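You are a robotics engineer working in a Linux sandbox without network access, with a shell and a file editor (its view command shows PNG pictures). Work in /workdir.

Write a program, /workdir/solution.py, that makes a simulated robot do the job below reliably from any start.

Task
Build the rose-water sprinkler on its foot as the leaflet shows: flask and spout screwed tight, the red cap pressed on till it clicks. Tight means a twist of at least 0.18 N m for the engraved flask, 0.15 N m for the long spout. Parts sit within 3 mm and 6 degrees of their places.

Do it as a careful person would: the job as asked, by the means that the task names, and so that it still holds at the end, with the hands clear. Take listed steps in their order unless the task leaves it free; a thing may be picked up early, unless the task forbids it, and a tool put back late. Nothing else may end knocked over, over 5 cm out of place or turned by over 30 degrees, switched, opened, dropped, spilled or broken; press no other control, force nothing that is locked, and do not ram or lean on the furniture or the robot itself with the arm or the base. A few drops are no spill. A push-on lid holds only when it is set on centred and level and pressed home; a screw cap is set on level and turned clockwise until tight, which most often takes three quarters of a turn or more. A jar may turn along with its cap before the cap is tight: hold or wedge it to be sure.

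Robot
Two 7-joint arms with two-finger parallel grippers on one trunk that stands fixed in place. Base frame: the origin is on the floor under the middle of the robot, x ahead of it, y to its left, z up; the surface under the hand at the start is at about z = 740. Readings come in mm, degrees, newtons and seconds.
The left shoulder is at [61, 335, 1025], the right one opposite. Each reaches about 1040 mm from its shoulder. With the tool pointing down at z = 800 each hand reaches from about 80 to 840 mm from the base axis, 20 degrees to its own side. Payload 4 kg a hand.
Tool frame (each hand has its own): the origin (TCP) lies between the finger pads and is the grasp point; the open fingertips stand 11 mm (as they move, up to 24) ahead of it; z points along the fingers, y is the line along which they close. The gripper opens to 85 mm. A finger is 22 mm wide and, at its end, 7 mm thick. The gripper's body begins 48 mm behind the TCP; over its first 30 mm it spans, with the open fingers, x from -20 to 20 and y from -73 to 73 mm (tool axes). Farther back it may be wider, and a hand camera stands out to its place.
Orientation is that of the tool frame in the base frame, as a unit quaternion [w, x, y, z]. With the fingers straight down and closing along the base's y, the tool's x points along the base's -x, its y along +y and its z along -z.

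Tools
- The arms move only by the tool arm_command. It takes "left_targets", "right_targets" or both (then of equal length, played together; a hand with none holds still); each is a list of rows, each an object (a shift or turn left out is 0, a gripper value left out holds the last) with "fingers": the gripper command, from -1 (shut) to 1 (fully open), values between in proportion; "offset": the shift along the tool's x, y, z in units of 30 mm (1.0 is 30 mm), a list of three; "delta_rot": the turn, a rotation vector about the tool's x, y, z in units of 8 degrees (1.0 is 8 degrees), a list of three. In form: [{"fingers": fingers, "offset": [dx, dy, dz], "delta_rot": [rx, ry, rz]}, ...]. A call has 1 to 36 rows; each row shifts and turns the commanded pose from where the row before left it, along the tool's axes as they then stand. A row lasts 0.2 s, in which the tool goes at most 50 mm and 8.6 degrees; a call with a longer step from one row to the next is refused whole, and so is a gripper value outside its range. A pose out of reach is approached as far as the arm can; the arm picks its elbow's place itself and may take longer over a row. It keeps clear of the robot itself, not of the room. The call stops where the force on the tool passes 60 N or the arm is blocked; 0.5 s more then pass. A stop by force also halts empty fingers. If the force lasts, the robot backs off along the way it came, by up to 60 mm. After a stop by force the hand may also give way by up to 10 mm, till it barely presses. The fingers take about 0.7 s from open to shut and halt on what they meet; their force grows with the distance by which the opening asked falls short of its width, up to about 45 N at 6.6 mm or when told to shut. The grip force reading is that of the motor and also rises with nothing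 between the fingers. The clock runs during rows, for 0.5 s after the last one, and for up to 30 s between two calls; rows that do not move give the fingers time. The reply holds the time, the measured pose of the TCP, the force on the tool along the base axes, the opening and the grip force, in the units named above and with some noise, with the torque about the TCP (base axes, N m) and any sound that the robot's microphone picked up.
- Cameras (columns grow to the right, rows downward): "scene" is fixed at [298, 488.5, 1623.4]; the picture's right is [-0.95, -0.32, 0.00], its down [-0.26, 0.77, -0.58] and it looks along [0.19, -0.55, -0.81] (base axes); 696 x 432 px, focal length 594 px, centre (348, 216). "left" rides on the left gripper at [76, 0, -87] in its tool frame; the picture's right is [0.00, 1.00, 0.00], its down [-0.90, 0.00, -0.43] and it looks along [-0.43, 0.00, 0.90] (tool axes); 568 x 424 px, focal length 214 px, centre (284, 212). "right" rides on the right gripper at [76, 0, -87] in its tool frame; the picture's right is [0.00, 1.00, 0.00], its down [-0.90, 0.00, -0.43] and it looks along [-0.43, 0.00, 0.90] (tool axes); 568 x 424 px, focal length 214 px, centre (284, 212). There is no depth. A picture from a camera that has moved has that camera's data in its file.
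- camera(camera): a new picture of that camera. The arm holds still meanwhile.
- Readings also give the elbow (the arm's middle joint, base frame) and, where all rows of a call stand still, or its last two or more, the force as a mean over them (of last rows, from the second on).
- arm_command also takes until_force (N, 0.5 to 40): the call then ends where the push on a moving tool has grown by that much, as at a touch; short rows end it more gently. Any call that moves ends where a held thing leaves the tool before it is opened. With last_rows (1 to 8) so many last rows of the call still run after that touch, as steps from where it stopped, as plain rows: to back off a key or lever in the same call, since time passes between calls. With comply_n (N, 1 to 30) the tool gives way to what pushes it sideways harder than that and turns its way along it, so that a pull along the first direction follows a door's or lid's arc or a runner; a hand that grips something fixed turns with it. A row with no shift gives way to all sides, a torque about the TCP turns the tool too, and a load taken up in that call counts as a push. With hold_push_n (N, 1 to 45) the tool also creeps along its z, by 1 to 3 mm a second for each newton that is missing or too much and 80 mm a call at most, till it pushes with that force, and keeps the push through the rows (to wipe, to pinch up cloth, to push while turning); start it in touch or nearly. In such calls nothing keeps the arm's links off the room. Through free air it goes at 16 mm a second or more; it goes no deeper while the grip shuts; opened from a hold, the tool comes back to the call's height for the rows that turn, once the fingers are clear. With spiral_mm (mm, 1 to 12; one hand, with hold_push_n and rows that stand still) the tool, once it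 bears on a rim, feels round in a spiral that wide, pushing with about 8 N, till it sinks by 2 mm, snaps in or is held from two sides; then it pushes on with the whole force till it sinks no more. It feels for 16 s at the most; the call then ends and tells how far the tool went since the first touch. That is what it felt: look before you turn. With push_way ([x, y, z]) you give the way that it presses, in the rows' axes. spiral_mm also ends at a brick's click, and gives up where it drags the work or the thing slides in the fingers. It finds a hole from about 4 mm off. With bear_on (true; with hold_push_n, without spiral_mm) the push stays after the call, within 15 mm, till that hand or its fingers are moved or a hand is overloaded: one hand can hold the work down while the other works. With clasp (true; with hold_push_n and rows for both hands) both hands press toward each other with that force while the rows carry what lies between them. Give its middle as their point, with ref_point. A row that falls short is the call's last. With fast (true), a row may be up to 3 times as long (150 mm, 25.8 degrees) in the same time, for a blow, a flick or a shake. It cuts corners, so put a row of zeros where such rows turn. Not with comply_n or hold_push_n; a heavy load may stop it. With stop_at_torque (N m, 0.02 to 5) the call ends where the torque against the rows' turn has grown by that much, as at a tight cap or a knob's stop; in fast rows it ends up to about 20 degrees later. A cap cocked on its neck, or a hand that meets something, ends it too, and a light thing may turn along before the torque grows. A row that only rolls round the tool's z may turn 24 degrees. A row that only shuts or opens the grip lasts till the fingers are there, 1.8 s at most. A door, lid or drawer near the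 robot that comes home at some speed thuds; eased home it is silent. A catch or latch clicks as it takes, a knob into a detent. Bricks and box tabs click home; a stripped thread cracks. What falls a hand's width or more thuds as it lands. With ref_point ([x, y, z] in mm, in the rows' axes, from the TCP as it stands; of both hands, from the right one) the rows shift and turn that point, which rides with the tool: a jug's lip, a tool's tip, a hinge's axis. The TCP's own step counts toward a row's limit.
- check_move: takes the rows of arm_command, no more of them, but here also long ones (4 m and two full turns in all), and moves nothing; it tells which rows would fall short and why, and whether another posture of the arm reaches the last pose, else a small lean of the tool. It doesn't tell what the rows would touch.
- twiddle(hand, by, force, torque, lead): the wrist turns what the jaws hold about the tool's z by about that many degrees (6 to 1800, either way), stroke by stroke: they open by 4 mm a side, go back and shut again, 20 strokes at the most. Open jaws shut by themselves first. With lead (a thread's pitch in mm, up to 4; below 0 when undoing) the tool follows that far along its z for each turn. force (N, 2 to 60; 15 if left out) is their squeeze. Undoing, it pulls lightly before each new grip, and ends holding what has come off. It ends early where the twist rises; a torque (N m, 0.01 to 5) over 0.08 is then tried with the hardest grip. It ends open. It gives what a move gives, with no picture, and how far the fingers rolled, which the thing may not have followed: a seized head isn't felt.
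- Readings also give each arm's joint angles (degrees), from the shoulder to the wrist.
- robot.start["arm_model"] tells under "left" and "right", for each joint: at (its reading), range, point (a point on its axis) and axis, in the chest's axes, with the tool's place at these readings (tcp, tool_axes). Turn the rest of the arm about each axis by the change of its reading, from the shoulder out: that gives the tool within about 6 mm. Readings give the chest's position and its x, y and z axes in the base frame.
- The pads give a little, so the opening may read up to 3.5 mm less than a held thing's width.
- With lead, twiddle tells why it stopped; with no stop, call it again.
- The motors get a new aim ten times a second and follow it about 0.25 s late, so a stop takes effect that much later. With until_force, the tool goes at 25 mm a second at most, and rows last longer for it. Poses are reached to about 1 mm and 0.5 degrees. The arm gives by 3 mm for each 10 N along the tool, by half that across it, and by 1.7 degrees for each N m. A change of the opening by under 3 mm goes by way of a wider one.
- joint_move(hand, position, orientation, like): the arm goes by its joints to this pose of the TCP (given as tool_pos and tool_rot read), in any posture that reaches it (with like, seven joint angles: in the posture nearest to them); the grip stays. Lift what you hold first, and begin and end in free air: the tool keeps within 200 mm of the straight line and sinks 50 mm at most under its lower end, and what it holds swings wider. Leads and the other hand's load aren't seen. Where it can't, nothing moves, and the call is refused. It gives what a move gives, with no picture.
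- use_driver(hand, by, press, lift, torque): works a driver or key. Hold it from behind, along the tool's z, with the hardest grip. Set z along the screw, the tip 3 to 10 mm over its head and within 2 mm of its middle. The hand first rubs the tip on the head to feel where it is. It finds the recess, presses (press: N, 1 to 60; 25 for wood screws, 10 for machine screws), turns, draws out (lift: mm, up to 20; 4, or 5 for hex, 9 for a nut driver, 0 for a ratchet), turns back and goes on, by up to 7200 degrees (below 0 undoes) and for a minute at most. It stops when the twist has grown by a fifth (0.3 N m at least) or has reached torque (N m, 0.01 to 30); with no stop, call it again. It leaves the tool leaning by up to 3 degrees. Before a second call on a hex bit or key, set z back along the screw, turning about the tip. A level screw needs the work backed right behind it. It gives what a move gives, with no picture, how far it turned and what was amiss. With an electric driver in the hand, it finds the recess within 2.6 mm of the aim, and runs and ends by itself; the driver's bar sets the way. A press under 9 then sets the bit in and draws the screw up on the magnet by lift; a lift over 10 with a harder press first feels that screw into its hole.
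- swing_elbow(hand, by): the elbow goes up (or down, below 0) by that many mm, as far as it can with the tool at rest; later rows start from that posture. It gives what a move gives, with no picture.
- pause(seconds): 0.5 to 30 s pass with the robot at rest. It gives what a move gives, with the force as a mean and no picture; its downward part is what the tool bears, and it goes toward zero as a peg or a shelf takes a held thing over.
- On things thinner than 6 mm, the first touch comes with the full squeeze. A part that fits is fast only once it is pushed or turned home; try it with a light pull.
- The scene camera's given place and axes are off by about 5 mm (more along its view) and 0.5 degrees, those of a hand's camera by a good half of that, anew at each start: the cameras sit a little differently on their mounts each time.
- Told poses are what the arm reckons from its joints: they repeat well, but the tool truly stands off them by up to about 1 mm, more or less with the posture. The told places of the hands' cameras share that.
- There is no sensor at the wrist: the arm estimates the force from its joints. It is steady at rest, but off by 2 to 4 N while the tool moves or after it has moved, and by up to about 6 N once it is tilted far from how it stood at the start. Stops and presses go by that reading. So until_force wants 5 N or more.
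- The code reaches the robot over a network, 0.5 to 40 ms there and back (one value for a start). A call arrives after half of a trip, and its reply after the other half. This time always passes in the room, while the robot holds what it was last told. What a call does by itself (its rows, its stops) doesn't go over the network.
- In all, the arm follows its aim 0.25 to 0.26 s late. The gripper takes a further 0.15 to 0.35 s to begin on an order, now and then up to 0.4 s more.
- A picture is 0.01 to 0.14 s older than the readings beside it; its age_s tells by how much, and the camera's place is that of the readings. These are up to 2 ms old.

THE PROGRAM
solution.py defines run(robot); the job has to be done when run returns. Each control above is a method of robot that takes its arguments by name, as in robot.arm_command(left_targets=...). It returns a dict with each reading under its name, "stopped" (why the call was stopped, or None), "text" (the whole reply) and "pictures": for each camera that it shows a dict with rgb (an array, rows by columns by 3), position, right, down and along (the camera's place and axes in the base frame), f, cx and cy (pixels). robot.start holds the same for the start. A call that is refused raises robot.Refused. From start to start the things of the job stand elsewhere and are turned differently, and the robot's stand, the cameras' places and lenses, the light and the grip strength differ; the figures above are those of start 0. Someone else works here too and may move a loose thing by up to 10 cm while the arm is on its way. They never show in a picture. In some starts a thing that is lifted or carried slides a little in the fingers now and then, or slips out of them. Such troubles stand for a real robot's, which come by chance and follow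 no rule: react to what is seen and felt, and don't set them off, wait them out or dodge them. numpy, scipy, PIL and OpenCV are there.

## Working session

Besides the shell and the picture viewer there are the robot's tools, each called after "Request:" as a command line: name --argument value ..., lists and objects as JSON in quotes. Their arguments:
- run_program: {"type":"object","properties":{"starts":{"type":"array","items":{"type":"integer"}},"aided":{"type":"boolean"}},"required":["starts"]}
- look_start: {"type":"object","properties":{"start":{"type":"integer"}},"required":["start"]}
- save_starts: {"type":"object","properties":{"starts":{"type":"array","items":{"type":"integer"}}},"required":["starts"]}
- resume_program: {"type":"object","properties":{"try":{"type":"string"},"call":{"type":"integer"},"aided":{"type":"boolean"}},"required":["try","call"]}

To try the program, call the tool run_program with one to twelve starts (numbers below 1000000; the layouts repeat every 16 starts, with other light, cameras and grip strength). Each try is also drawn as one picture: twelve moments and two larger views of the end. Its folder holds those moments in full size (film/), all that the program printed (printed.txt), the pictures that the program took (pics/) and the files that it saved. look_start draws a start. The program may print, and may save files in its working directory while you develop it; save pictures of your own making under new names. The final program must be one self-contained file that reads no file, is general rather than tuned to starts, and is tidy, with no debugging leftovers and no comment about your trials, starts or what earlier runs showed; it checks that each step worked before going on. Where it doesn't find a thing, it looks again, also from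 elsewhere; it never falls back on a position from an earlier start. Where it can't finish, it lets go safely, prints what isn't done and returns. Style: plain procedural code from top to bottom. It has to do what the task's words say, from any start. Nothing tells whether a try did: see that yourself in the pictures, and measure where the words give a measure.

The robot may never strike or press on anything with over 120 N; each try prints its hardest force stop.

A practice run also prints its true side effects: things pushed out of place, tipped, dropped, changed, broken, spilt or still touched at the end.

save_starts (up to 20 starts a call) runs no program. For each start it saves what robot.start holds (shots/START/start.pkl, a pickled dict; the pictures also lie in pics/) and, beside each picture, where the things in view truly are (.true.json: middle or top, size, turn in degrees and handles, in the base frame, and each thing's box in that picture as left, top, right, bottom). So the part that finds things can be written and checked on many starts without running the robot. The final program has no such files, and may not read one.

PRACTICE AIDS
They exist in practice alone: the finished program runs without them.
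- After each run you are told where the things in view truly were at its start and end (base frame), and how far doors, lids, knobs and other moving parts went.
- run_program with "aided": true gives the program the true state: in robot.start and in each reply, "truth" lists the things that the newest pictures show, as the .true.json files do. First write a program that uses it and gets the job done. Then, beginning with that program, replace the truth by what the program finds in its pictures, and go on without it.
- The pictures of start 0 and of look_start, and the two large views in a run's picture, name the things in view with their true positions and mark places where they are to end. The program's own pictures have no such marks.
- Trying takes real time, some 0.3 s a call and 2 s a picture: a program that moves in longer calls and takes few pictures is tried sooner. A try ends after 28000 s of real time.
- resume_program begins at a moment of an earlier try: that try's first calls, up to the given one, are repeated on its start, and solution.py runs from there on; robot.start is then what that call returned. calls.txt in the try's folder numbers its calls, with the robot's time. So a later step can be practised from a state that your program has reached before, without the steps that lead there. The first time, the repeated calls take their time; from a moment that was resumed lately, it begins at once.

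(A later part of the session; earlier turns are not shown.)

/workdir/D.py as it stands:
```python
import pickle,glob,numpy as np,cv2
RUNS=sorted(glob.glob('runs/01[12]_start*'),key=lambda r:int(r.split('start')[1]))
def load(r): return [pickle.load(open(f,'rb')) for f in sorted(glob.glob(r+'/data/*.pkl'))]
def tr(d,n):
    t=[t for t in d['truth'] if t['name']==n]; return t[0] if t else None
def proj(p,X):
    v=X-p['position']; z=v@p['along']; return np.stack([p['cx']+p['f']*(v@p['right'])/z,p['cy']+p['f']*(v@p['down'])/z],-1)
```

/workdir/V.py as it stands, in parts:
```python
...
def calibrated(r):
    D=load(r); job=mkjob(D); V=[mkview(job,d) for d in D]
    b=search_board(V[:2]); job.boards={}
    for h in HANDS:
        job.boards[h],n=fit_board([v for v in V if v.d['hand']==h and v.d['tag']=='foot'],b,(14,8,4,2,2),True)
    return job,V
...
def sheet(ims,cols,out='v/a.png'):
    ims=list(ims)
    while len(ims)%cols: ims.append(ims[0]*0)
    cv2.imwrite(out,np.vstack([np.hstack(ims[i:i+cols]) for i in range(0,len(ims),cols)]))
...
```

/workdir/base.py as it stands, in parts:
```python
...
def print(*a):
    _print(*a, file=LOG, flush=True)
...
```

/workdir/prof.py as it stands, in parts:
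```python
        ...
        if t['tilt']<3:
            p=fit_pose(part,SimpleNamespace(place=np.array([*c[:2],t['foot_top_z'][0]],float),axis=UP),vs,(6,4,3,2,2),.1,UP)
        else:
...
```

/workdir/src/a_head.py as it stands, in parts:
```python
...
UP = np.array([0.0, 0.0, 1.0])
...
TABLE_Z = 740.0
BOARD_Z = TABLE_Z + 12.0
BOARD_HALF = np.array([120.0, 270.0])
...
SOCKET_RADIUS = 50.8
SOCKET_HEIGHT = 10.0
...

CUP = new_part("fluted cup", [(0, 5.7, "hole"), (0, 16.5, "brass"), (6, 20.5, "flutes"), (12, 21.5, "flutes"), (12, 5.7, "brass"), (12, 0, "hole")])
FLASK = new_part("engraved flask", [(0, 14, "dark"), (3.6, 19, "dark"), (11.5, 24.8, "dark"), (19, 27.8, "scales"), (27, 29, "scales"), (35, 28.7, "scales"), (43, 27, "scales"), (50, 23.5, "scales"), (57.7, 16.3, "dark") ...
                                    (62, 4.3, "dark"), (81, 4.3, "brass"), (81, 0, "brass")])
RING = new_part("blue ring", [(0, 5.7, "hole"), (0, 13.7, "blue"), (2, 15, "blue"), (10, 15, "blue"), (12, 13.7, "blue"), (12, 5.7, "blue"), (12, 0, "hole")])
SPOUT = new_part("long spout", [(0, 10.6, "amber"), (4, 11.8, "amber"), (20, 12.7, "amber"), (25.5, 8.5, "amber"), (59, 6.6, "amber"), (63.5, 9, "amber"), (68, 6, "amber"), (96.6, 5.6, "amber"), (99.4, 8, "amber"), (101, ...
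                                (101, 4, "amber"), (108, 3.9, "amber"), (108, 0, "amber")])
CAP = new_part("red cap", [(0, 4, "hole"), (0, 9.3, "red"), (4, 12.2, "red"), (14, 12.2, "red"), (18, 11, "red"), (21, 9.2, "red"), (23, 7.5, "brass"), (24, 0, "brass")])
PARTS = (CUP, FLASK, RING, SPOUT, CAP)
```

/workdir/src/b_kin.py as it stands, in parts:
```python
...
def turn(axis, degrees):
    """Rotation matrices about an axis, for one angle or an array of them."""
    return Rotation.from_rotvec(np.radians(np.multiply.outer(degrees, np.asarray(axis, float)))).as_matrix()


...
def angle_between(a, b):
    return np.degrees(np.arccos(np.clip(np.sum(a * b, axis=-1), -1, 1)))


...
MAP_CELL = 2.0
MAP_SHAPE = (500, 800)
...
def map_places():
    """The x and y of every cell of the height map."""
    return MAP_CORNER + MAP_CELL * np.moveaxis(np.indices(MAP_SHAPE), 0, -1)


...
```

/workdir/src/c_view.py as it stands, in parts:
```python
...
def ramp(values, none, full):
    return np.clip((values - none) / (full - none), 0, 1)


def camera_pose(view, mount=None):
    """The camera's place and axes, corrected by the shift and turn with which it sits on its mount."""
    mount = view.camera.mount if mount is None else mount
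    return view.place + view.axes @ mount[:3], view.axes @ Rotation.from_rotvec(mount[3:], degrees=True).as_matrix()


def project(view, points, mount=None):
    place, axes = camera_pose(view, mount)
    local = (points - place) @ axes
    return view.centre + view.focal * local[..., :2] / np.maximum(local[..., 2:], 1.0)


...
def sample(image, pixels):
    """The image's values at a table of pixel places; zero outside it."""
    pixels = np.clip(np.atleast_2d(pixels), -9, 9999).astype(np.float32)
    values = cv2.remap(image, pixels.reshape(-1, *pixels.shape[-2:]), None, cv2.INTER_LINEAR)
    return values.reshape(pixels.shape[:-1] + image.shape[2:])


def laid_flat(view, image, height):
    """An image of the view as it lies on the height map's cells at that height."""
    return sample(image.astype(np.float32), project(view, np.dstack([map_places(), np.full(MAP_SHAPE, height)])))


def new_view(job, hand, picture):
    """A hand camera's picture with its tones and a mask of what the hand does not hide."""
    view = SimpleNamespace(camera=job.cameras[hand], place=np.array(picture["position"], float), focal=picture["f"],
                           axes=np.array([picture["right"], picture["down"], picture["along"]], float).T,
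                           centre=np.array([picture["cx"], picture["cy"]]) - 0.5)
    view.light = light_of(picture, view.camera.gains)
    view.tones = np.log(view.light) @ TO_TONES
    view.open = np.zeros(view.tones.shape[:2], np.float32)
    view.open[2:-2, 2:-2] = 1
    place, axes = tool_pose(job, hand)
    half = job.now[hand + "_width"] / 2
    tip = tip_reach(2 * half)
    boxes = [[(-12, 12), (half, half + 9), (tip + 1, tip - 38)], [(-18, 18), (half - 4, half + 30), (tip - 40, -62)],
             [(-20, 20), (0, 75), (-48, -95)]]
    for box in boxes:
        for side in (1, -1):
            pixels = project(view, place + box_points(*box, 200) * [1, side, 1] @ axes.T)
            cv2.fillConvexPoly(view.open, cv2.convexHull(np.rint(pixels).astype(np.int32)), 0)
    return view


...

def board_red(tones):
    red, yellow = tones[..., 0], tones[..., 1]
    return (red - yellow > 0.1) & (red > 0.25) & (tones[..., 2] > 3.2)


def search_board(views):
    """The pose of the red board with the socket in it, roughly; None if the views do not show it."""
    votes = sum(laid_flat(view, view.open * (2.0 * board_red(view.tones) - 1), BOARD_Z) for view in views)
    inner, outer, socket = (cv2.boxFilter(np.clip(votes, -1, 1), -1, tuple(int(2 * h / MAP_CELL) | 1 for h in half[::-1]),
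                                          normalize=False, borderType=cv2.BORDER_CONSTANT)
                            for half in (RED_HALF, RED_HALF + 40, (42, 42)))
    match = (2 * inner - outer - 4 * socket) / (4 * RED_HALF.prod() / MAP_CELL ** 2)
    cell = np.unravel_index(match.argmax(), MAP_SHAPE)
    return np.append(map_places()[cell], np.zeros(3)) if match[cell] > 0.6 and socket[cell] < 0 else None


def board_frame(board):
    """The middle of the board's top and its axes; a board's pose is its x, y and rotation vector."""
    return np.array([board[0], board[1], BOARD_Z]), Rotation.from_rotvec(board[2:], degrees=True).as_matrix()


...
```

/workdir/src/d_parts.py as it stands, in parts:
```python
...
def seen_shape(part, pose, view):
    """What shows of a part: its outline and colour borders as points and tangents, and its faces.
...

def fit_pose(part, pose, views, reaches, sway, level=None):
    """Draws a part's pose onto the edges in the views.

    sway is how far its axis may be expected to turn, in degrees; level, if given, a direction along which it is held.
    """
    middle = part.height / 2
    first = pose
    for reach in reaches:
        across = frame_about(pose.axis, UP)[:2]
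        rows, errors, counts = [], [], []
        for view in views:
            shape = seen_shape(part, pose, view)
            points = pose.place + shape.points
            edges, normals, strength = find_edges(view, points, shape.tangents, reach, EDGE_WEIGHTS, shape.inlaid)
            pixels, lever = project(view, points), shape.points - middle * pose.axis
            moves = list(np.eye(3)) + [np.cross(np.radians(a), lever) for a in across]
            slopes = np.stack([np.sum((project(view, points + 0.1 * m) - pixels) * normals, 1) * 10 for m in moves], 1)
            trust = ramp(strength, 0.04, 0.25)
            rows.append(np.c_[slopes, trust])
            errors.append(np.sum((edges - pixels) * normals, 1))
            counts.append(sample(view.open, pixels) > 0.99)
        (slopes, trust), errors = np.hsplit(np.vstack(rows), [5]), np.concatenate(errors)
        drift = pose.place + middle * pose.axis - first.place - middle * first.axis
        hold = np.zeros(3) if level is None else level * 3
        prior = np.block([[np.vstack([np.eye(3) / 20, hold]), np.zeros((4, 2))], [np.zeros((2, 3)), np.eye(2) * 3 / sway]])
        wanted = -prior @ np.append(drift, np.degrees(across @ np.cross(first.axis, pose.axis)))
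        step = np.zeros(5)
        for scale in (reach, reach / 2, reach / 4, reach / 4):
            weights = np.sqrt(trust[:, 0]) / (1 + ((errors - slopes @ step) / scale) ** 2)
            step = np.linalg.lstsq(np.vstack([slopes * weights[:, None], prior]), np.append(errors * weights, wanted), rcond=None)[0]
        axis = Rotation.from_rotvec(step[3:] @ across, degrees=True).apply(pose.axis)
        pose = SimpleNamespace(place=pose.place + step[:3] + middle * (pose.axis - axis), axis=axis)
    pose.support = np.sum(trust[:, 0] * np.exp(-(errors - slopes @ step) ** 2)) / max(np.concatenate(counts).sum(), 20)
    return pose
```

View /workdir/v/a.png

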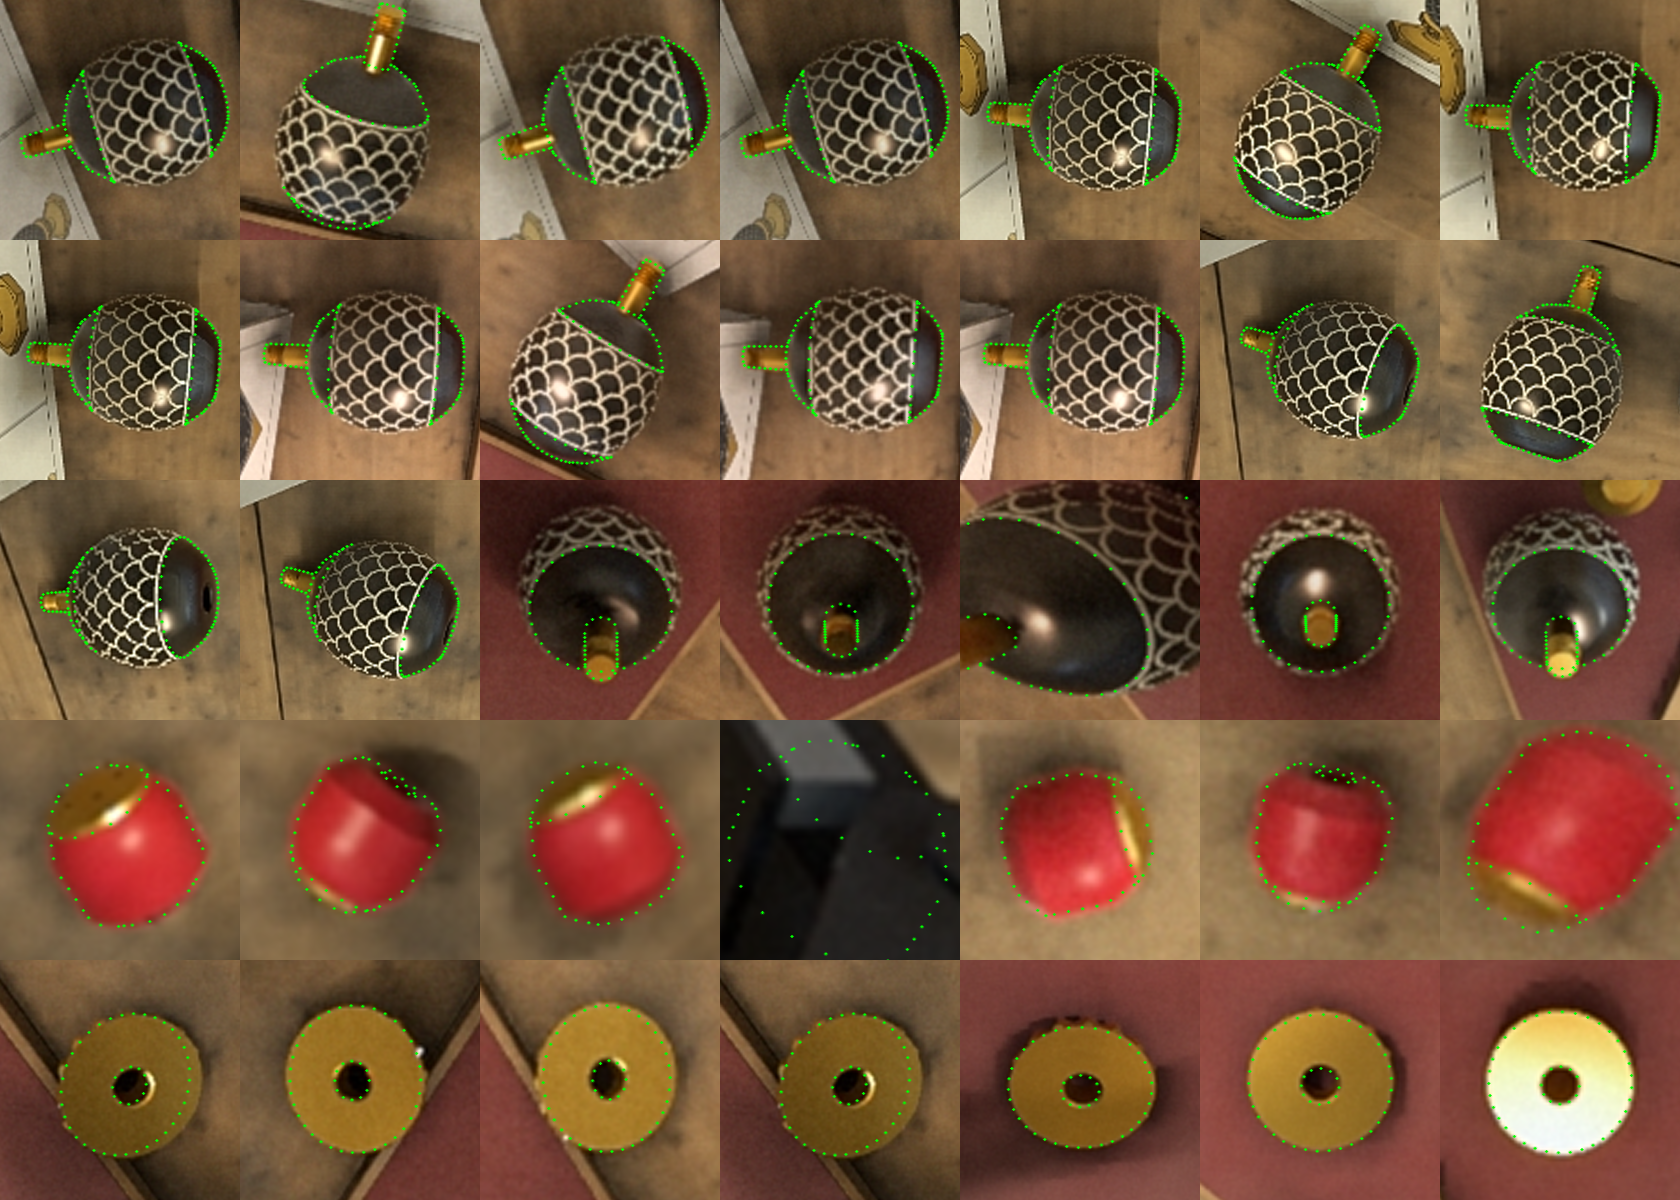

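```bash
cd /workdir; python3 - <<'E'
s=open('/workdir/src/a_head.py').read()
s=s.replace('[(0, 14, "dark"), (3.6, 19, "dark"), (11.5, 24.8, "dark"), (19, 27.8, "scales"), (27, 29, "scales"), (35, 28.7, "scales"), (43, 27, "scales"), (50, 23.5, "scales"), (57.7, 16.3, "dark"), (62, 8.6, "dark"),','[(0, 12.4, "dark"), (3.6, 18, "dark"), (10.6, 24.1, "dark"), (18.5, 27.8, "scales"), (27, 29, "scales"), (35, 28.7, "scales"), (43, 26.6, "scales"), (49.4, 23.2, "scales"), (57.7, 16, "dark"), (62, 7.5, "dark"),').replace('(62, 4.3, "dark"), (81, 4.3','(62, 4.6, "dark"), (81, 4.3')
s=s.replace('(0, 4, "hole"), (0, 9.3, "red"), (4, 12.2, "red"), (14, 12.2, "red"), (18, 11, "red"), (21, 9.2, "red"), (23, 7.5, "brass")','(0, 4, "hole"), (0, 8.5, "red"), (3.6, 12, "red"), (14, 12, "red"), (20.6, 9.2, "red"), (23.4, 6.3, "brass")')
open('/workdir/src/a_head.py','w').write(s)
E
cat > t5.py <<'E'
exec(open('V.py').read())
import pickle
ST={}
for r in RUNS:
    job,V=calibrated(r); s=''
    for part in PARTS:
        vs=[v for v in V if v.d['tag']==part.name]; t=tr(vs[-1].d,part.name)
        if t is None: continue
        c=np.array(t['centre']); vs=[v for v in vs if tr(v.d,part.name) and abs(np.array(tr(v.d,part.name)['centre'])-c).max()<1.5]
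        if t['tilt']>3:
            if part is CUP:
                for til in (10,20,30):
                    a=turn([0,1,0],til)@UP
                    for vv in (vs,vs[2:]):
                        p=fit_pose(part,SimpleNamespace(place=c-a*6,axis=a),vv,(8,6,4,3,2,2),20); print('cup',til,angle_between(p.axis,UP),p.axis,p.place+p.axis*6-c,p.support)
            continue
        pose=SimpleNamespace(place=np.array([*c[:2],t['foot_top_z'][0]],float),axis=UP)
        f=fit_pose(part,pose,vs,(6,4,3,2,2),.1,UP)
        s+=' %s %s'%(part.name.split()[1][:3],' '.join('%.1f'%np.linalg.norm((fit_pose(part,f,[v],(3,2,2),.1,UP).place-f.place)[:2]) for v in vs))+' s%.2f'%f.support+' t%.1f|'%angle_between(fit_pose(part,f,vs,(3,2,2),20).axis,UP)
        for v in vs+[v for v in V if v.d['tag']=='survey' and v.d['hand']==vs[0].d['hand'] and tr(v.d,part.name) and abs(np.array(tr(v.d,part.name)['centre'])-c).max()<1.5]:
            sh=seen_shape(part,f,v); px=project(v,f.place+sh.faces); ok=(sample(v.open,px)[0]>.99)&(sh.areas>0)
            T=sample(v.tones,px)[0]
            for col in set(sh.colours):
                m=ok&(sh.colours==col)
                if m.sum()>2:
                    i=np.random.choice(np.nonzero(m)[0],40,p=sh.areas[m]/sh.areas[m].sum()); ST.setdefault(part.name.split()[1]+' '+col,[]).append(T[i])
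            # surroundings
            ring=f.place+turn(UP,np.arange(0,360,9))[:,:,0]*(part.radius+10+.3*part.height); px=project(v,ring); ok=sample(v.open,px)[0]>.99
            ST.setdefault('round '+('board' if f.place[2]>746 else 'wood'),[]).append(sample(v.tones,px)[0][ok])
    print(r[-2:],s)
pickle.dump(ST,open('/tmp/st.pkl','wb'))
ims=[]
for k in sorted(ST):
    T=np.vstack(ST[k]); im=np.zeros((280,280,3),np.uint8)
    for g in np.arange(-1,2.1,.5): 
        x=int((g+1)*93); cv2.line(im,(x,0),(x,279),(90,90,90) if g==0 else (45,45,45)); cv2.line(im,(0,279-x),(279,279-x),(90,90,90) if g==0 else (45,45,45))
    for u,w,l in T:
        x,y=int((u+1)*93),279-int((w+1)*93)
        if 0<=x<280 and 0<=y<280: im[y,x]=cv2.applyColorMap(np.uint8([[np.clip((l-2.8)/2.7*255,0,255)]]),cv2.COLORMAP_JET)[0,0]
    cv2.putText(im,k,(3,12),0,.45,(255,255,255),1); ims.append(im)
sheet(ims,6)
E
python3 t5.py
```

```text
Traceback (most recent call last):
  File "/workdir/t5.py", line 26, in <module>
    i=np.random.choice(np.nonzero(m)[0],40,p=sh.areas[m]/sh.areas[m].sum()); ST.setdefault(part.name.split()[1]+' '+col,[]).append(T[i])
                                                                                                                                   ~^^^
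IndexError: index 3 is out of bounds for axis 0 with size 3
```

View /workdir/v/a.png

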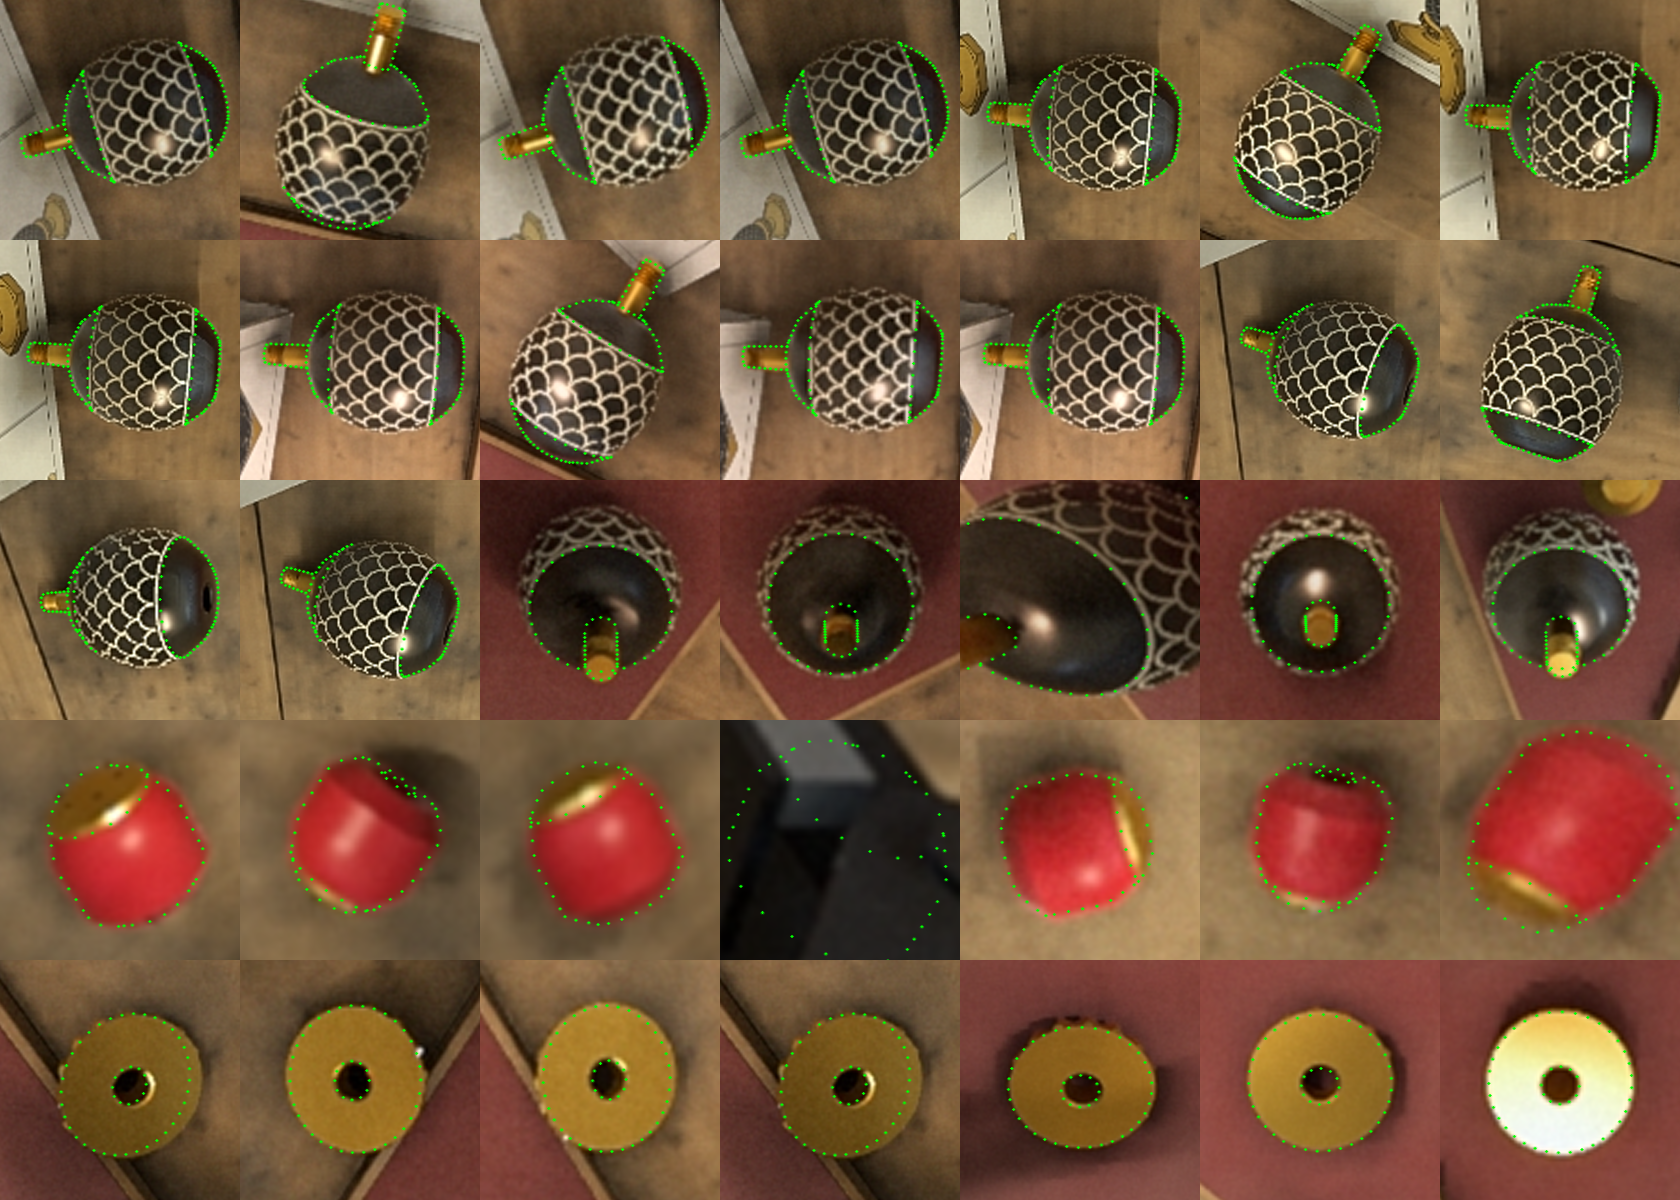

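```bash
cd /workdir; sed -i 's/sample(v.open,px)\[0\]/sample(v.open,px)/g; s/sample(v.tones,px)\[0\]/sample(v.tones,px)/g; s#sheet(ims,6)#sheet(ims,6,"v/b.png")#' t5.py; python3 t5.py
```

```text
16  cup 0.3 1.1 1.2 s0.68 t3.7| fla 0.1 0.2 0.1 s0.72 t0.5| rin 0.6 0.2 0.1 s0.73 t1.7| spo 0.4 0.3 s0.56 t0.6| cap 0.2 0.5 0.1 s0.56 t1.2|
17  cup 0.2 0.6 0.4 s0.73 t0.7| fla 1.0 0.2 s0.57 t0.8| rin 0.2 0.3 0.4 s0.75 t1.4| spo 0.1 0.4 s0.65 t0.3| cap 0.4 0.3 0.2 s0.65 t2.3|
18  cup 0.5 0.2 0.6 s0.69 t1.3| rin 0.5 0.3 0.3 s0.71 t1.0| spo 0.8 0.1 s0.56 t0.7|
19  cup 0.6 1.3 0.3 s0.66 t2.2| fla 1.1 0.8 0.3 s0.55 t0.5| rin 0.1 1.1 0.0 s0.72 t1.5| spo 0.3 0.7 s0.63 t0.2| cap 0.6 0.2 0.2 s0.66 t2.1|
20  cup 0.4 0.4 s0.64 t1.9| fla 0.7 0.8 0.6 s0.55 t0.6| rin 0.2 0.4 0.0 s0.75 t2.8| spo 0.2 0.2 s0.56 t0.2|
21  cup 0.1 0.2 0.3 s0.68 t0.7| rin 0.2 0.2 0.0 s0.77 t0.6| spo 0.0 0.0 s0.60 t0.5| cap 0.4 0.5 0.0 s0.62 t1.9|
22  cup 0.2 0.9 1.1 s0.66 t2.0| fla 0.1 0.2 s0.64 t2.4| rin 0.3 0.7 0.6 s0.71 t2.7| spo 0.1 0.5 s0.64 t0.4| cap 0.5 0.5 0.4 s0.54 t1.9|
23  cup 0.9 0.4 0.3 s0.74 t0.4| rin 0.1 0.9 0.8 s0.62 t1.4| spo 0.8 0.3 s0.57 t0.2| cap 0.6 0.5 0.6 s0.56 t1.7|
24  cup 0.5 0.5 0.7 s0.68 t1.6| spo 0.2 0.1 s0.65 t0.1| cap 0.9 0.6 0.1 s0.60 t3.1|
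27  cup 0.2 1.4 0.4 s0.72 t1.9| fla 0.4 0.2 0.1 s0.70 t1.1| rin 0.0 0.6 0.1 s0.75 t1.7| spo 0.4 0.2 s0.56 t0.2|
cup 10 22.281926237487298 [0.37 0.06 0.93] [ 0.77 -0.11 -0.21] 0.6013658066283152
cup 10 15.981310842323596 [0.27 0.06 0.96] [ 0.8  -0.52 -0.94] 0.6557809836855424
cup 20 29.23836172367704 [0.49 0.06 0.87] [-0.07  0.09  0.45] 0.6428039851927192
cup 20 20.416686438336406 [0.35 0.04 0.94] [ 0.9  -0.07 -0.34] 0.6935807159215143
cup 30 30.892991109009575 [0.51 0.   0.86] [-0.48  0.7  -0.09] 0.6501077919636032
cup 30 24.474433804173316 [0.41 0.01 0.91] [1.18 1.09 1.34] 0.7235967685798507
28  fla 0.2 0.6 0.2 s0.61 t0.6| rin 0.1 0.3 0.4 s0.75 t1.0| spo 0.3 0.7 s0.64 t0.1| cap 0.8 0.4 0.8 s0.52 t2.5|
29  cup 0.3 0.1 0.5 s0.76 t1.8| fla 0.6 0.6 0.2 s0.60 t1.7| rin 0.1 0.3 0.1 s0.74 t1.0| spo 0.5 0.3 s0.61 t0.1| cap 0.4 0.9 0.1 s0.63 t0.2|
30  cup 0.4 0.9 1.2 s0.53 t1.2| fla 0.8 1.2 0.9 s0.56 t1.5| rin 0.1 0.3 0.1 s0.76 t0.7| spo 0.2 0.2 s0.62 t0.4| cap 0.0 s0.91 t1.3|
31  cup 0.2 0.2 0.3 s0.68 t2.0| fla 0.4 0.4 0.4 s0.63 t1.2| rin 0.2 0.3 0.4 s0.72 t0.7| spo 0.3 0.2 s0.62 t0.1| cap 0.8 0.4 0.1 s0.67 t1.6|
```

View /workdir/v/b.png

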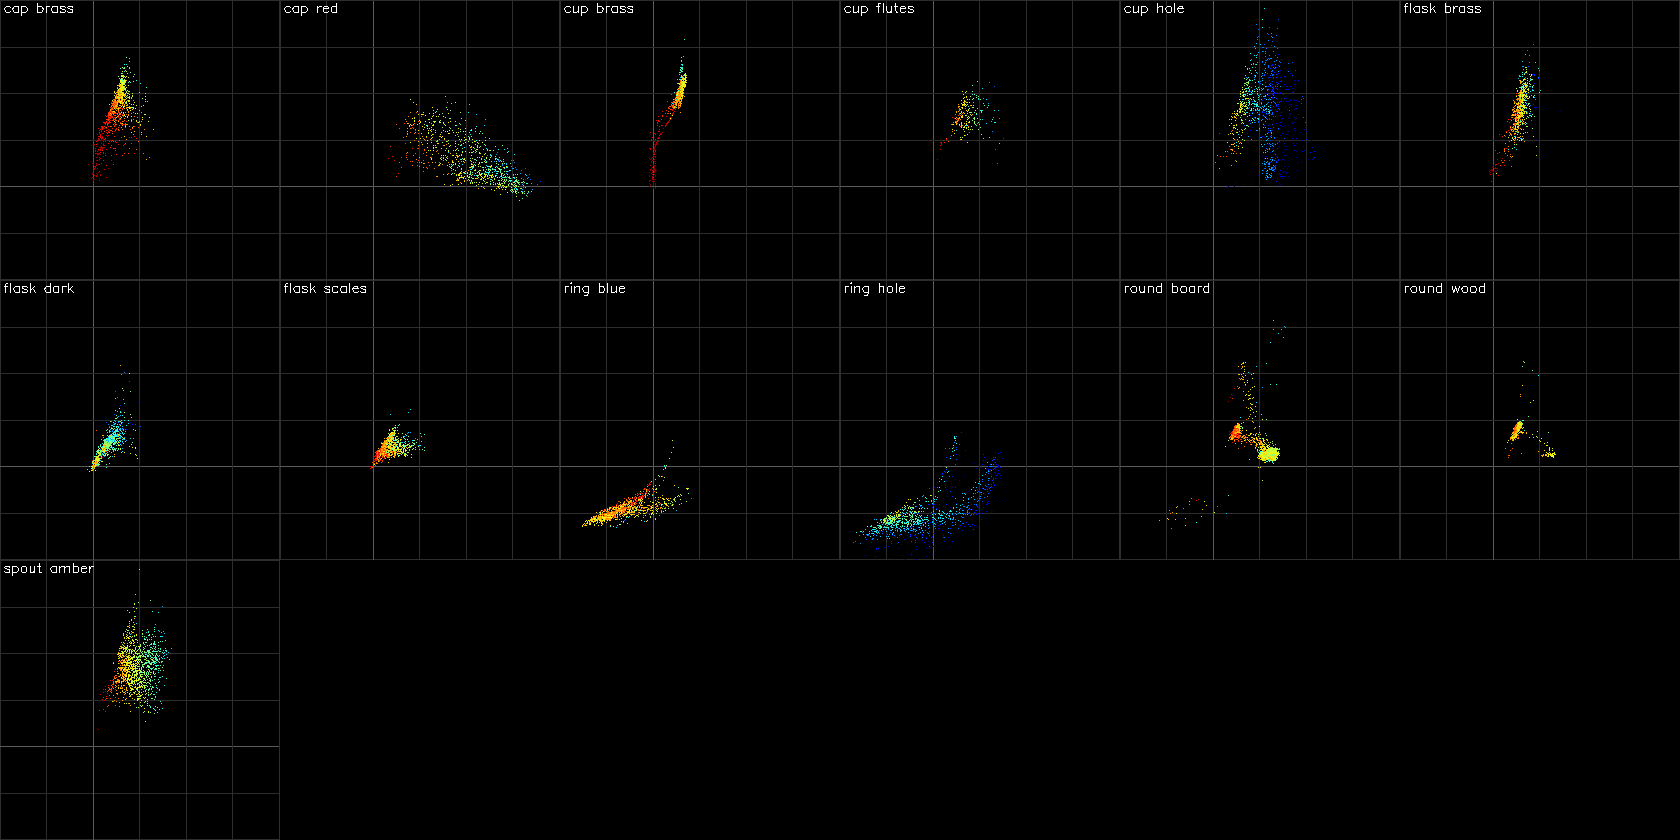

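```bash
cd /workdir; python3 - <<'E'
s=open('/workdir/src/c_view.py').read()
s=s.replace('''def camera_pose(view''','''def colour_maps(tones):
    """How well each pixel suits each colour of the parts, and the bare table or board."""
    red, yellow, light = np.moveaxis(tones, -1, 0)
    grain = cv2.GaussianBlur(abs(light - cv2.GaussianBlur(light, (0, 0), 2.5)), (0, 0), 2.5)
    grey = ramp(red, 0.55, 0.4) * ramp(yellow, 0.65, 0.5) * ramp(red + yellow, -0.3, -0.1)
    amber = ramp(yellow, 0.52, 0.7)
    brass = np.maximum(amber * ramp(red, 0.75, 0.5), ramp(light, 5.3, 5.45))
    wood = ramp(abs(red - 0.26), 0.16, 0.11) * ramp(abs(yellow - 0.4), 0.19, 0.14) * ramp(grain, 0.09, 0.05)
    return {"amber": amber, "brass": brass, "flutes": brass, "red": ramp(red, 0.7, 0.85) * ramp(red - yellow, 0, 0.3),
            "blue": ramp(red + yellow, 0, -0.4), "dark": grey * ramp(light, 4.5, 4.0), "hole": ramp(light, 4.9, 4.2),
            "scales": grey * ramp(grain, 0.05, 0.12), "bare": np.maximum(wood, board_red(tones) * (red < 0.8)) * (light > 3.6)}


def board_red(tones):
    red, yellow = tones[..., 0], tones[..., 1]
    return (red - yellow > 0.1) & (red > 0.25) & (tones[..., 2] > 3.2)


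def camera_pose(view''',1)
a=s.rindex('def board_red'); b=s.index('def search_board'); s=s[:a]+s[b:]
s=s.replace('''    view.open = np.zeros''','''    view.colours = colour_maps(view.tones)
    view.open = np.zeros''')
s=s.replace('''def laid_flat(view, image, height):
    """An image of the view as it lies on the height map's cells at that height."""
    return sample(image.astype(np.float32), project(view, np.dstack([map_places(), np.full(MAP_SHAPE, height)])))''','''def laid_flat(view, image, heights):
    """An image of the view as it lies on the height map's cells at those heights."""
    return sample(image.astype(np.float32), project(view, np.dstack([map_places(), np.zeros(MAP_SHAPE) + heights])))''')
open('/workdir/src/c_view.py','w').write(s)
s=open('/workdir/src/a_head.py').read()
s=s.replace('(12, 5.7, "brass"), (12, 0, "hole")])','(12, 5.7, "brass"), (12, 0, "hole")],\n               core=10, marks=("brass",), leans=(22, 180))')
s=s.replace('(81, 0, "brass")])','(81, 0, "brass")],\n                 core=29, marks=("dark", "scales"), leans=(90, 115))')
s=s.replace('(12, 5.7, "blue"), (12, 0, "hole")])','(12, 5.7, "blue"), (12, 0, "hole")],\n                core=7, marks=("blue",), leans=(35, 80))')
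s=s.replace('(108, 0, "amber")])','(108, 0, "amber")],\n                 core=14, marks=("amber",), leans=(93,))')
s=s.replace('(24, 0, "brass")])','(24, 0, "brass")],\n               core=12, marks=("red", "brass"), leans=(90, 180))')
open('/workdir/src/a_head.py','w').write(s)
E
cat >> src/d_parts.py <<'E'


def colour_match(part, pose, views):
    """How well the views show the part's colours where that pose puts them, from 0 to 1."""
    matched, total = 0.0, 0.0
    for view in views:
        shape = seen_shape(part, pose, view)
        pixels = project(view, pose.place + shape.faces)
        shares = shape.areas / shape.areas.sum() * sample(view.open, pixels)
        for colour in set(shape.colours):
            area = shares * (shape.colours == colour)
            weight = np.sqrt(area.sum())
            matched += area @ sample(view.colours[colour], pixels) / max(weight, 1e-6)
            total += weight
    return matched / max(total, 0.8)


def ground(job, places):
    """The height of the table, the board or its socket under places."""
    middle, axes = board_frame(job.board)
    local = (places[..., :2] - middle[:2]) @ axes[:2, :2]
    socket = abs(local @ turn(UP, [30, 90, 150])[:, :2, 0].T).max(-1) < SOCKET_RADIUS * np.cos(np.pi / 6)
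    return np.where((abs(local) < BOARD_HALF).all(-1), BOARD_Z + SOCKET_HEIGHT * socket, TABLE_Z)


def disc_mean(image, radius):
    size = int(2 * radius / MAP_CELL) | 1
    disc = cv2.getStructuringElement(cv2.MORPH_ELLIPSE, (size, size)).astype(np.float32)
    return cv2.filter2D(image, -1, disc / disc.sum())


def likely_places(job, part, views):
    """Where patches of the part's colours and size show with bare ground round them, the best first."""
    heights = ground(job, map_places()) + part.core
    layers = sum(laid_flat(view, np.dstack([np.max([view.colours[name] for name in part.marks], 0), view.colours[part.marks[0]],
                                            view.colours["bare"], view.open]) * view.open[..., None], heights) for view in views)
    inner, middle, outer = (disc_mean(layers, part.radius * share + more) for share, more in ((0.9, 0), (1, 4), (1, 16)))
    around = outer - middle * ((part.radius + 4) / (part.radius + 16)) ** 2
    merit = (np.minimum(inner[..., 0], 4 * inner[..., 1]) / (inner[..., 3] + 0.2)) ** 2 * around[..., 2] / (around[..., 3] + 0.05)
    merit[np.linalg.norm(map_places() - job.board[:2], axis=-1) < 36] = 0
    places = []
    while merit.max() > 0.04 and len(places) < 3:
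        cell = np.unravel_index(merit.argmax(), MAP_SHAPE)
        places.append(np.append(map_places()[cell], heights[cell]))
        log('   peak', part.name, places[-1], '%.2f' % merit.max())  #DEV
        merit[np.linalg.norm(map_places() - places[-1][:2], axis=-1) < part.radius + 12] = 0
    return places


def showing(views, point):
    """Those of the views that show a point, the nearest first."""
    views = [view for view in views if sample(view.open, project(view, point))[0] > 0.99]
    return sorted(views, key=lambda view: np.linalg.norm(view.place - point))


def judged(part, pose, views):
    pose.merit = colour_match(part, pose, views) * pose.support
    return pose


def locate(job, part, views):
    """The pose, upright or fallen, that best explains a loose part in the views; None if none does."""
    found = []
    for core in likely_places(job, part, views):
        near = showing(views, core)[:3]
        if not near:
            continue
        axes = [turn(UP, yaw) @ turn([0, 1, 0], lean) @ UP for lean in part.leans
                for yaw in np.arange(0, 360 if lean < 180 else 1, min(45, 700 / part.height))]
        guesses = sorted((SimpleNamespace(place=core - part.core * axis, axis=axis) for axis in axes),
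                         key=lambda guess: -colour_match(part, guess, near))
        reaches = np.maximum(np.array([7, 5, 3, 2, 1, 1]) * near[0].focal / np.linalg.norm(near[0].place - core), 2).round()
        upright = judged(part, fit_pose(part, SimpleNamespace(place=core - part.core * UP, axis=UP), near, reaches, 0.5, 2), near)
        upright.merit *= 1.12
        found += [upright] + [judged(part, fit_pose(part, guess, near, reaches, 20, 5), near) for guess in guesses[:3]]
        log('   fits', ['%.0f:%.2f' % (angle_between(f.axis, UP), f.merit) for f in found[-4:]])  #DEV
    best = max(found, key=lambda pose: pose.merit, default=None)
    return best if best and best.merit > 0.2 else None
E
python3 - <<'E'
s=open('/workdir/src/d_parts.py').read()
s=s.replace('''def fit_pose(part, pose, views, reaches, sway, level=None):
    """Draws a part's pose onto the edges in the views.

    sway is how far its axis may be expected to turn, in degrees; level, if given, a direction along which it is held.
    """''','''def fit_pose(part, pose, views, reaches, sway, rise):
    """Draws a part's pose onto the edges in the views.

    sway and rise are how far its axis may be expected to turn and its height to change.
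    """''')
s=s.replace('''        hold = np.zeros(3) if level is None else level * 3
        prior = np.block([[np.vstack([np.eye(3) / 20, hold]), np.zeros((4, 2))], [np.zeros((2, 3)), np.eye(2) * 3 / sway]])
''','')
s=s.replace('''    middle = part.height / 2
    first = pose
''','''    first, middle = pose, part.core
    prior = np.diag(3 / np.array([50, 50, rise, sway, sway]))
''')
open('/workdir/src/d_parts.py','w').write(s)
E
cat > t6.py <<'E'
exec(open('V.py').read())
import time
L=[]
log=lambda *a: L.append(' '.join(str(x) for x in a))
for r in RUNS[int(sys.argv[1])::2]:
    job,V=calibrated(r); job.board=job.boards['right']; s=r[-2:]
    for part in PARTS:
        close=[v for v in V if v.d['tag']==part.name][:2]
        for kind,vs in (('S',V[:4]),('C',close)):
            t=[tr(v.d,part.name) for v in vs]; t=[x for x in t if x]
            L.clear(); t0=time.time(); p=locate(job,part,vs); dt=time.time()-t0
            if not t: s+=f" {kind}?"+('none' if p is None else '%.2f'%p.merit); continue
            moved=abs(np.array(t[0]['centre'])-t[-1]['centre']).max()>2; t=t[-1]
            if p is None: s+=f" {kind} NONE"; bad=True
            else:
                e=np.linalg.norm((p.place+p.axis*part.height/2-t['centre'])[:2]); a=angle_between(p.axis,UP)-t['tilt']
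                s+=f" {part.name.split()[1][:3] if kind=='S' else ''} {e:.0f}/{a:.0f}/{p.merit:.2f}"; bad=e>6 or abs(a)>8
            if bad: print('BAD',r[-2:],kind,part.name,t['centre'],t['tilt'],'moved' if moved else '','%.1fs'%dt,'\n'+'\n'.join(L))
        s+=' |'
    print(s,flush=True)
E
export OMP_NUM_THREADS=1 OPENBLAS_NUM_THREADS=1; time (python3 t6.py 0 > /tmp/a 2>&1 &  python3 t6.py 1 > /tmp/b 2>&1; wait); cat /tmp/a /tmp/b
```

```text
16 cup 1/0/0.78  1/0/0.85 | fla 1/0/0.57  1/0/0.77 | rin 1/0/0.58  1/0/0.78 | spo 1/0/0.71  1/0/0.60 | cap 2/0/0.57  1/0/0.47 |
BAD 18 S engraved flask [693.0, 134.0, 769.0] 85  1.4s 
   peak engraved flask [668. 132. 769.] 0.38
   peak engraved flask [612. 418. 769.] 0.30
   peak engraved flask [ 594. -534.  769.] 0.27
   fits ['0:0.06', '112:0.11', '113:0.13', '113:0.13']
   fits ['0:0.03', '94:0.09', '92:0.07', '94:0.08']
   fits ['0:0.04', '95:0.14', '87:0.17', '84:0.15']
18 cup 2/0/0.66  2/0/0.82 | S NONE  2/-0/0.50 | rin 2/0/0.50  2/0/0.83 | spo 1/0/0.61  1/0/0.60 | cap 2/-3/0.53  2/-4/0.59 |
20 cup 2/0/0.63  1/0/0.20 | fla 2/0/0.41  2/0/0.55 | rin 2/0/0.58  1/0/0.81 | spo 3/0/0.44  1/0/0.59 | cap 3/-5/0.57  1/-3/0.59 |
BAD 22 S engraved flask [711.0, -14.0, 781.0] 0  1.3s 
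   peak engraved flask [634. 588. 769.] 0.45
   peak engraved flask [746. 276. 769.] 0.37
   peak engraved flask [688. -34. 769.] 0.35
   fits ['0:0.03', '88:0.07', '89:0.06', '115:0.02']
   fits ['0:0.01', '90:0.02', '90:0.05', '89:0.03']
   fits ['0:0.04', '88:0.07', '87:0.05', '94:0.07']
22 cup 2/0/0.74  2/0/0.74 | S NONE  1/0/0.53 | rin 1/0/0.70  0/0/0.88 | spo 1/0/0.53  0/0/0.64 | cap 1/0/0.58  0/0/0.41 |
BAD 24 S engraved flask [677.0, 85.0, 763.0] 118  1.7s 
   peak engraved flask [656.  90. 769.] 0.44
   peak engraved flask [ 634. -454.  769.] 0.34
   peak engraved flask [604. 286. 769.] 0.33
   fits ['0:0.11', '116:0.12', '114:0.13', '114:0.12']
   fits ['0:0.03', '93:0.15', '92:0.19', '93:0.13']
   fits ['0:0.04', '113:0.07', '113:0.07', '116:0.07']
24 cup 2/0/0.66  1/0/0.77 | S NONE  2/0/0.60 | rin 1/3/0.76  0/1/0.69 | spo 3/0/0.62  1/0/0.67 | cap 2/0/0.61  2/0/0.51 |
BAD 28 C fluted cup [702.0, 75.0, 750.0] 20  0.5s 
   peak fluted cup [704.  74. 750.] 0.67
   peak fluted cup [592. -46. 772.] 0.18
   peak fluted cup [560. -34. 772.] 0.05
   fits ['0:0.64', '14:0.56', '10:0.54', '14:0.58']
   fits ['0:0.12', '177:0.14', '17:0.10', '20:0.08']
   fits ['0:0.06', '31:0.05', '21:0.06', '20:0.07']
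28 cup 3/-1/0.48  1/-20/0.64 | fla 1/0/0.41  1/0/0.48 | rin 1/0/0.89  0/0/0.86 | spo 1/0/0.63  1/0/0.64 | cap 0/0/0.49  0/0/0.46 |
30 cup 1/0/0.72  1/0/0.69 | fla 1/0/0.45  1/0/0.56 | rin 1/0/0.76  2/0/0.82 | spo 1/0/0.68  2/0/0.63 | cap 1/0/0.62  2/0/0.66 |
BAD 17 C engraved flask [490.0, -18.0, 792.0] 0 moved 0.8s 
   peak engraved flask [ 492. -250.  769.] 0.33
   peak engraved flask [216. 258. 769.] 0.24
   peak engraved flask [214. 216. 769.] 0.23
   fits ['0:0.03', '88:0.11', '115:0.07', '115:0.08']
   fits ['0:0.00', '115:0.02', '90:0.01', '90:0.01']
   fits ['0:0.00', '115:0.01', '115:0.01', '115:0.01']
17 cup 2/0/0.64  1/0/0.87 | fla 2/0/0.47 C NONE | rin 2/0/0.69  2/0/0.85 | spo 2/0/0.60  2/0/0.66 | cap 1/0/0.59  2/0/0.53 |
BAD 19 S fluted cup [545.0, -4.0, 758.0] 0  0.7s 
   peak fluted cup [544.  -4. 762.] 0.80
   peak fluted cup [ 518. -124.  762.] 0.12
   peak fluted cup [734. 178. 750.] 0.07
   fits ['0:0.58', '11:0.61', '11:0.58', '14:0.57']
   fits ['0:0.08', '175:0.08', '26:0.09', '26:0.10']
   fits ['0:0.05', '20:0.04', '21:0.04', '179:0.05']
BAD 19 C fluted cup [545.0, -4.0, 758.0] 0  0.5s 
   peak fluted cup [542.   0. 762.] 0.32
   peak fluted cup [ 514. -128.  762.] 0.09
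   peak fluted cup [680. -64. 750.] 0.08
   fits ['0:0.54', '9:0.58', '12:0.58', '8:0.56']
   fits ['0:0.07', '14:0.06', '25:0.06', '13:0.08']
19 cup 1/11/0.61  2/9/0.58 | fla 0/0/0.61  2/0/0.57 | rin 1/0/0.58  2/0/0.74 | spo 1/0/0.56  2/0/0.66 | cap 3/0/0.42  2/0/0.56 |
BAD 21 S engraved flask [675.0, 75.0, 766.0] 101  1.3s 
   peak engraved flask [648.  76. 769.] 0.42
   peak engraved flask [718. 424. 769.] 0.35
   peak engraved flask [630. 412. 769.] 0.29
   fits ['0:0.12', '117:0.21', '116:0.22', '117:0.14']
   fits ['0:0.01', '92:0.07', '88:0.06', '91:0.07']
   fits ['0:0.02', '115:0.04', '115:0.05', '115:0.04']
21 cup 1/0/0.71  1/0/0.76 | fla 16/15/0.22  4/2/0.37 | rin 1/0/0.57  1/0/0.83 | spo 2/0/0.46  1/0/0.62 | cap 2/0/0.54  1/0/0.50 |
BAD 23 S fluted cup [553.0, 143.0, 758.0] 0  0.7s 
   peak fluted cup [552. 144. 762.] 0.85
   peak fluted cup [ 570. -220.  762.] 0.15
   peak fluted cup [ 828. -156.  750.] 0.15
   fits ['0:0.63', '16:0.60', '22:0.56', '10:0.65']
   fits ['0:0.09', '22:0.10', '22:0.10', '25:0.11']
   fits ['0:0.20', '18:0.18', '15:0.18', '19:0.20']
BAD 23 S engraved flask [696.0, -213.0, 767.0] 97  1.6s 
   peak engraved flask [ 670. -208.  769.] 0.43
   peak engraved flask [590. 590. 769.] 0.41
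   peak engraved flask [648. 288. 769.] 0.35
   fits ['0:0.07', '115:0.21', '120:0.19', '115:0.18']
   fits ['0:0.02', '90:0.06', '90:0.05', '91:0.03']
   fits ['0:0.02', '116:0.07', '116:0.07', '95:0.08']
23 cup 1/10/0.65  2/0/0.91 | fla 14/18/0.21  2/1/0.56 | rin 2/0/0.51  2/0/0.84 | spo 2/0/0.62  1/0/0.62 | cap 1/0/0.60  2/0/0.45 |
27 cup 1/0/0.75  1/0/0.86 | fla 1/0/0.70  1/0/0.77 | rin 1/0/0.76  1/0/0.81 | spo 1/0/0.60  1/0/0.60 | cap 1/0/0.60  1/-3/0.73 |
29 cup 0/0/0.75  1/0/0.86 | fla 1/0/0.39  0/0/0.53 | rin 0/0/0.58  1/0/0.83 | spo 2/0/0.53  1/0/0.64 | cap 1/0/0.43  1/0/0.41 |
31 cup 2/0/0.56  2/0/0.73 | fla 1/0/0.39  2/0/0.54 | rin 1/0/0.55  1/0/0.82 | spo 1/0/0.44  1/0/0.58 | cap 2/0/0.40  1/0/0.40 |
real	1m0.362s
user	1m54.263s
sys	0m2.869s
```

```bash
cd /workdir; cat > t7.py <<'E'
exec(open('V.py').read())
ims=[]
for r,i in ((RUNS[2],2),(RUNS[6],3),(RUNS[7],3)):
    job,V=calibrated(r); v=V[i]
    ims+=[v.rgb[:330,:,::-1],(np.dstack([v.colours['dark'],v.colours['scales'],v.colours['brass']])*255*(.3+.7*v.open[...,None])).astype(np.uint8)[:330],(np.dstack([v.colours['bare']]*3)*255*(.3+.7*v.open[...,None])).astype(np.uint8)[:330]]
sheet(ims,3)
E
python3 t7.py
```

```text
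(no output)
```

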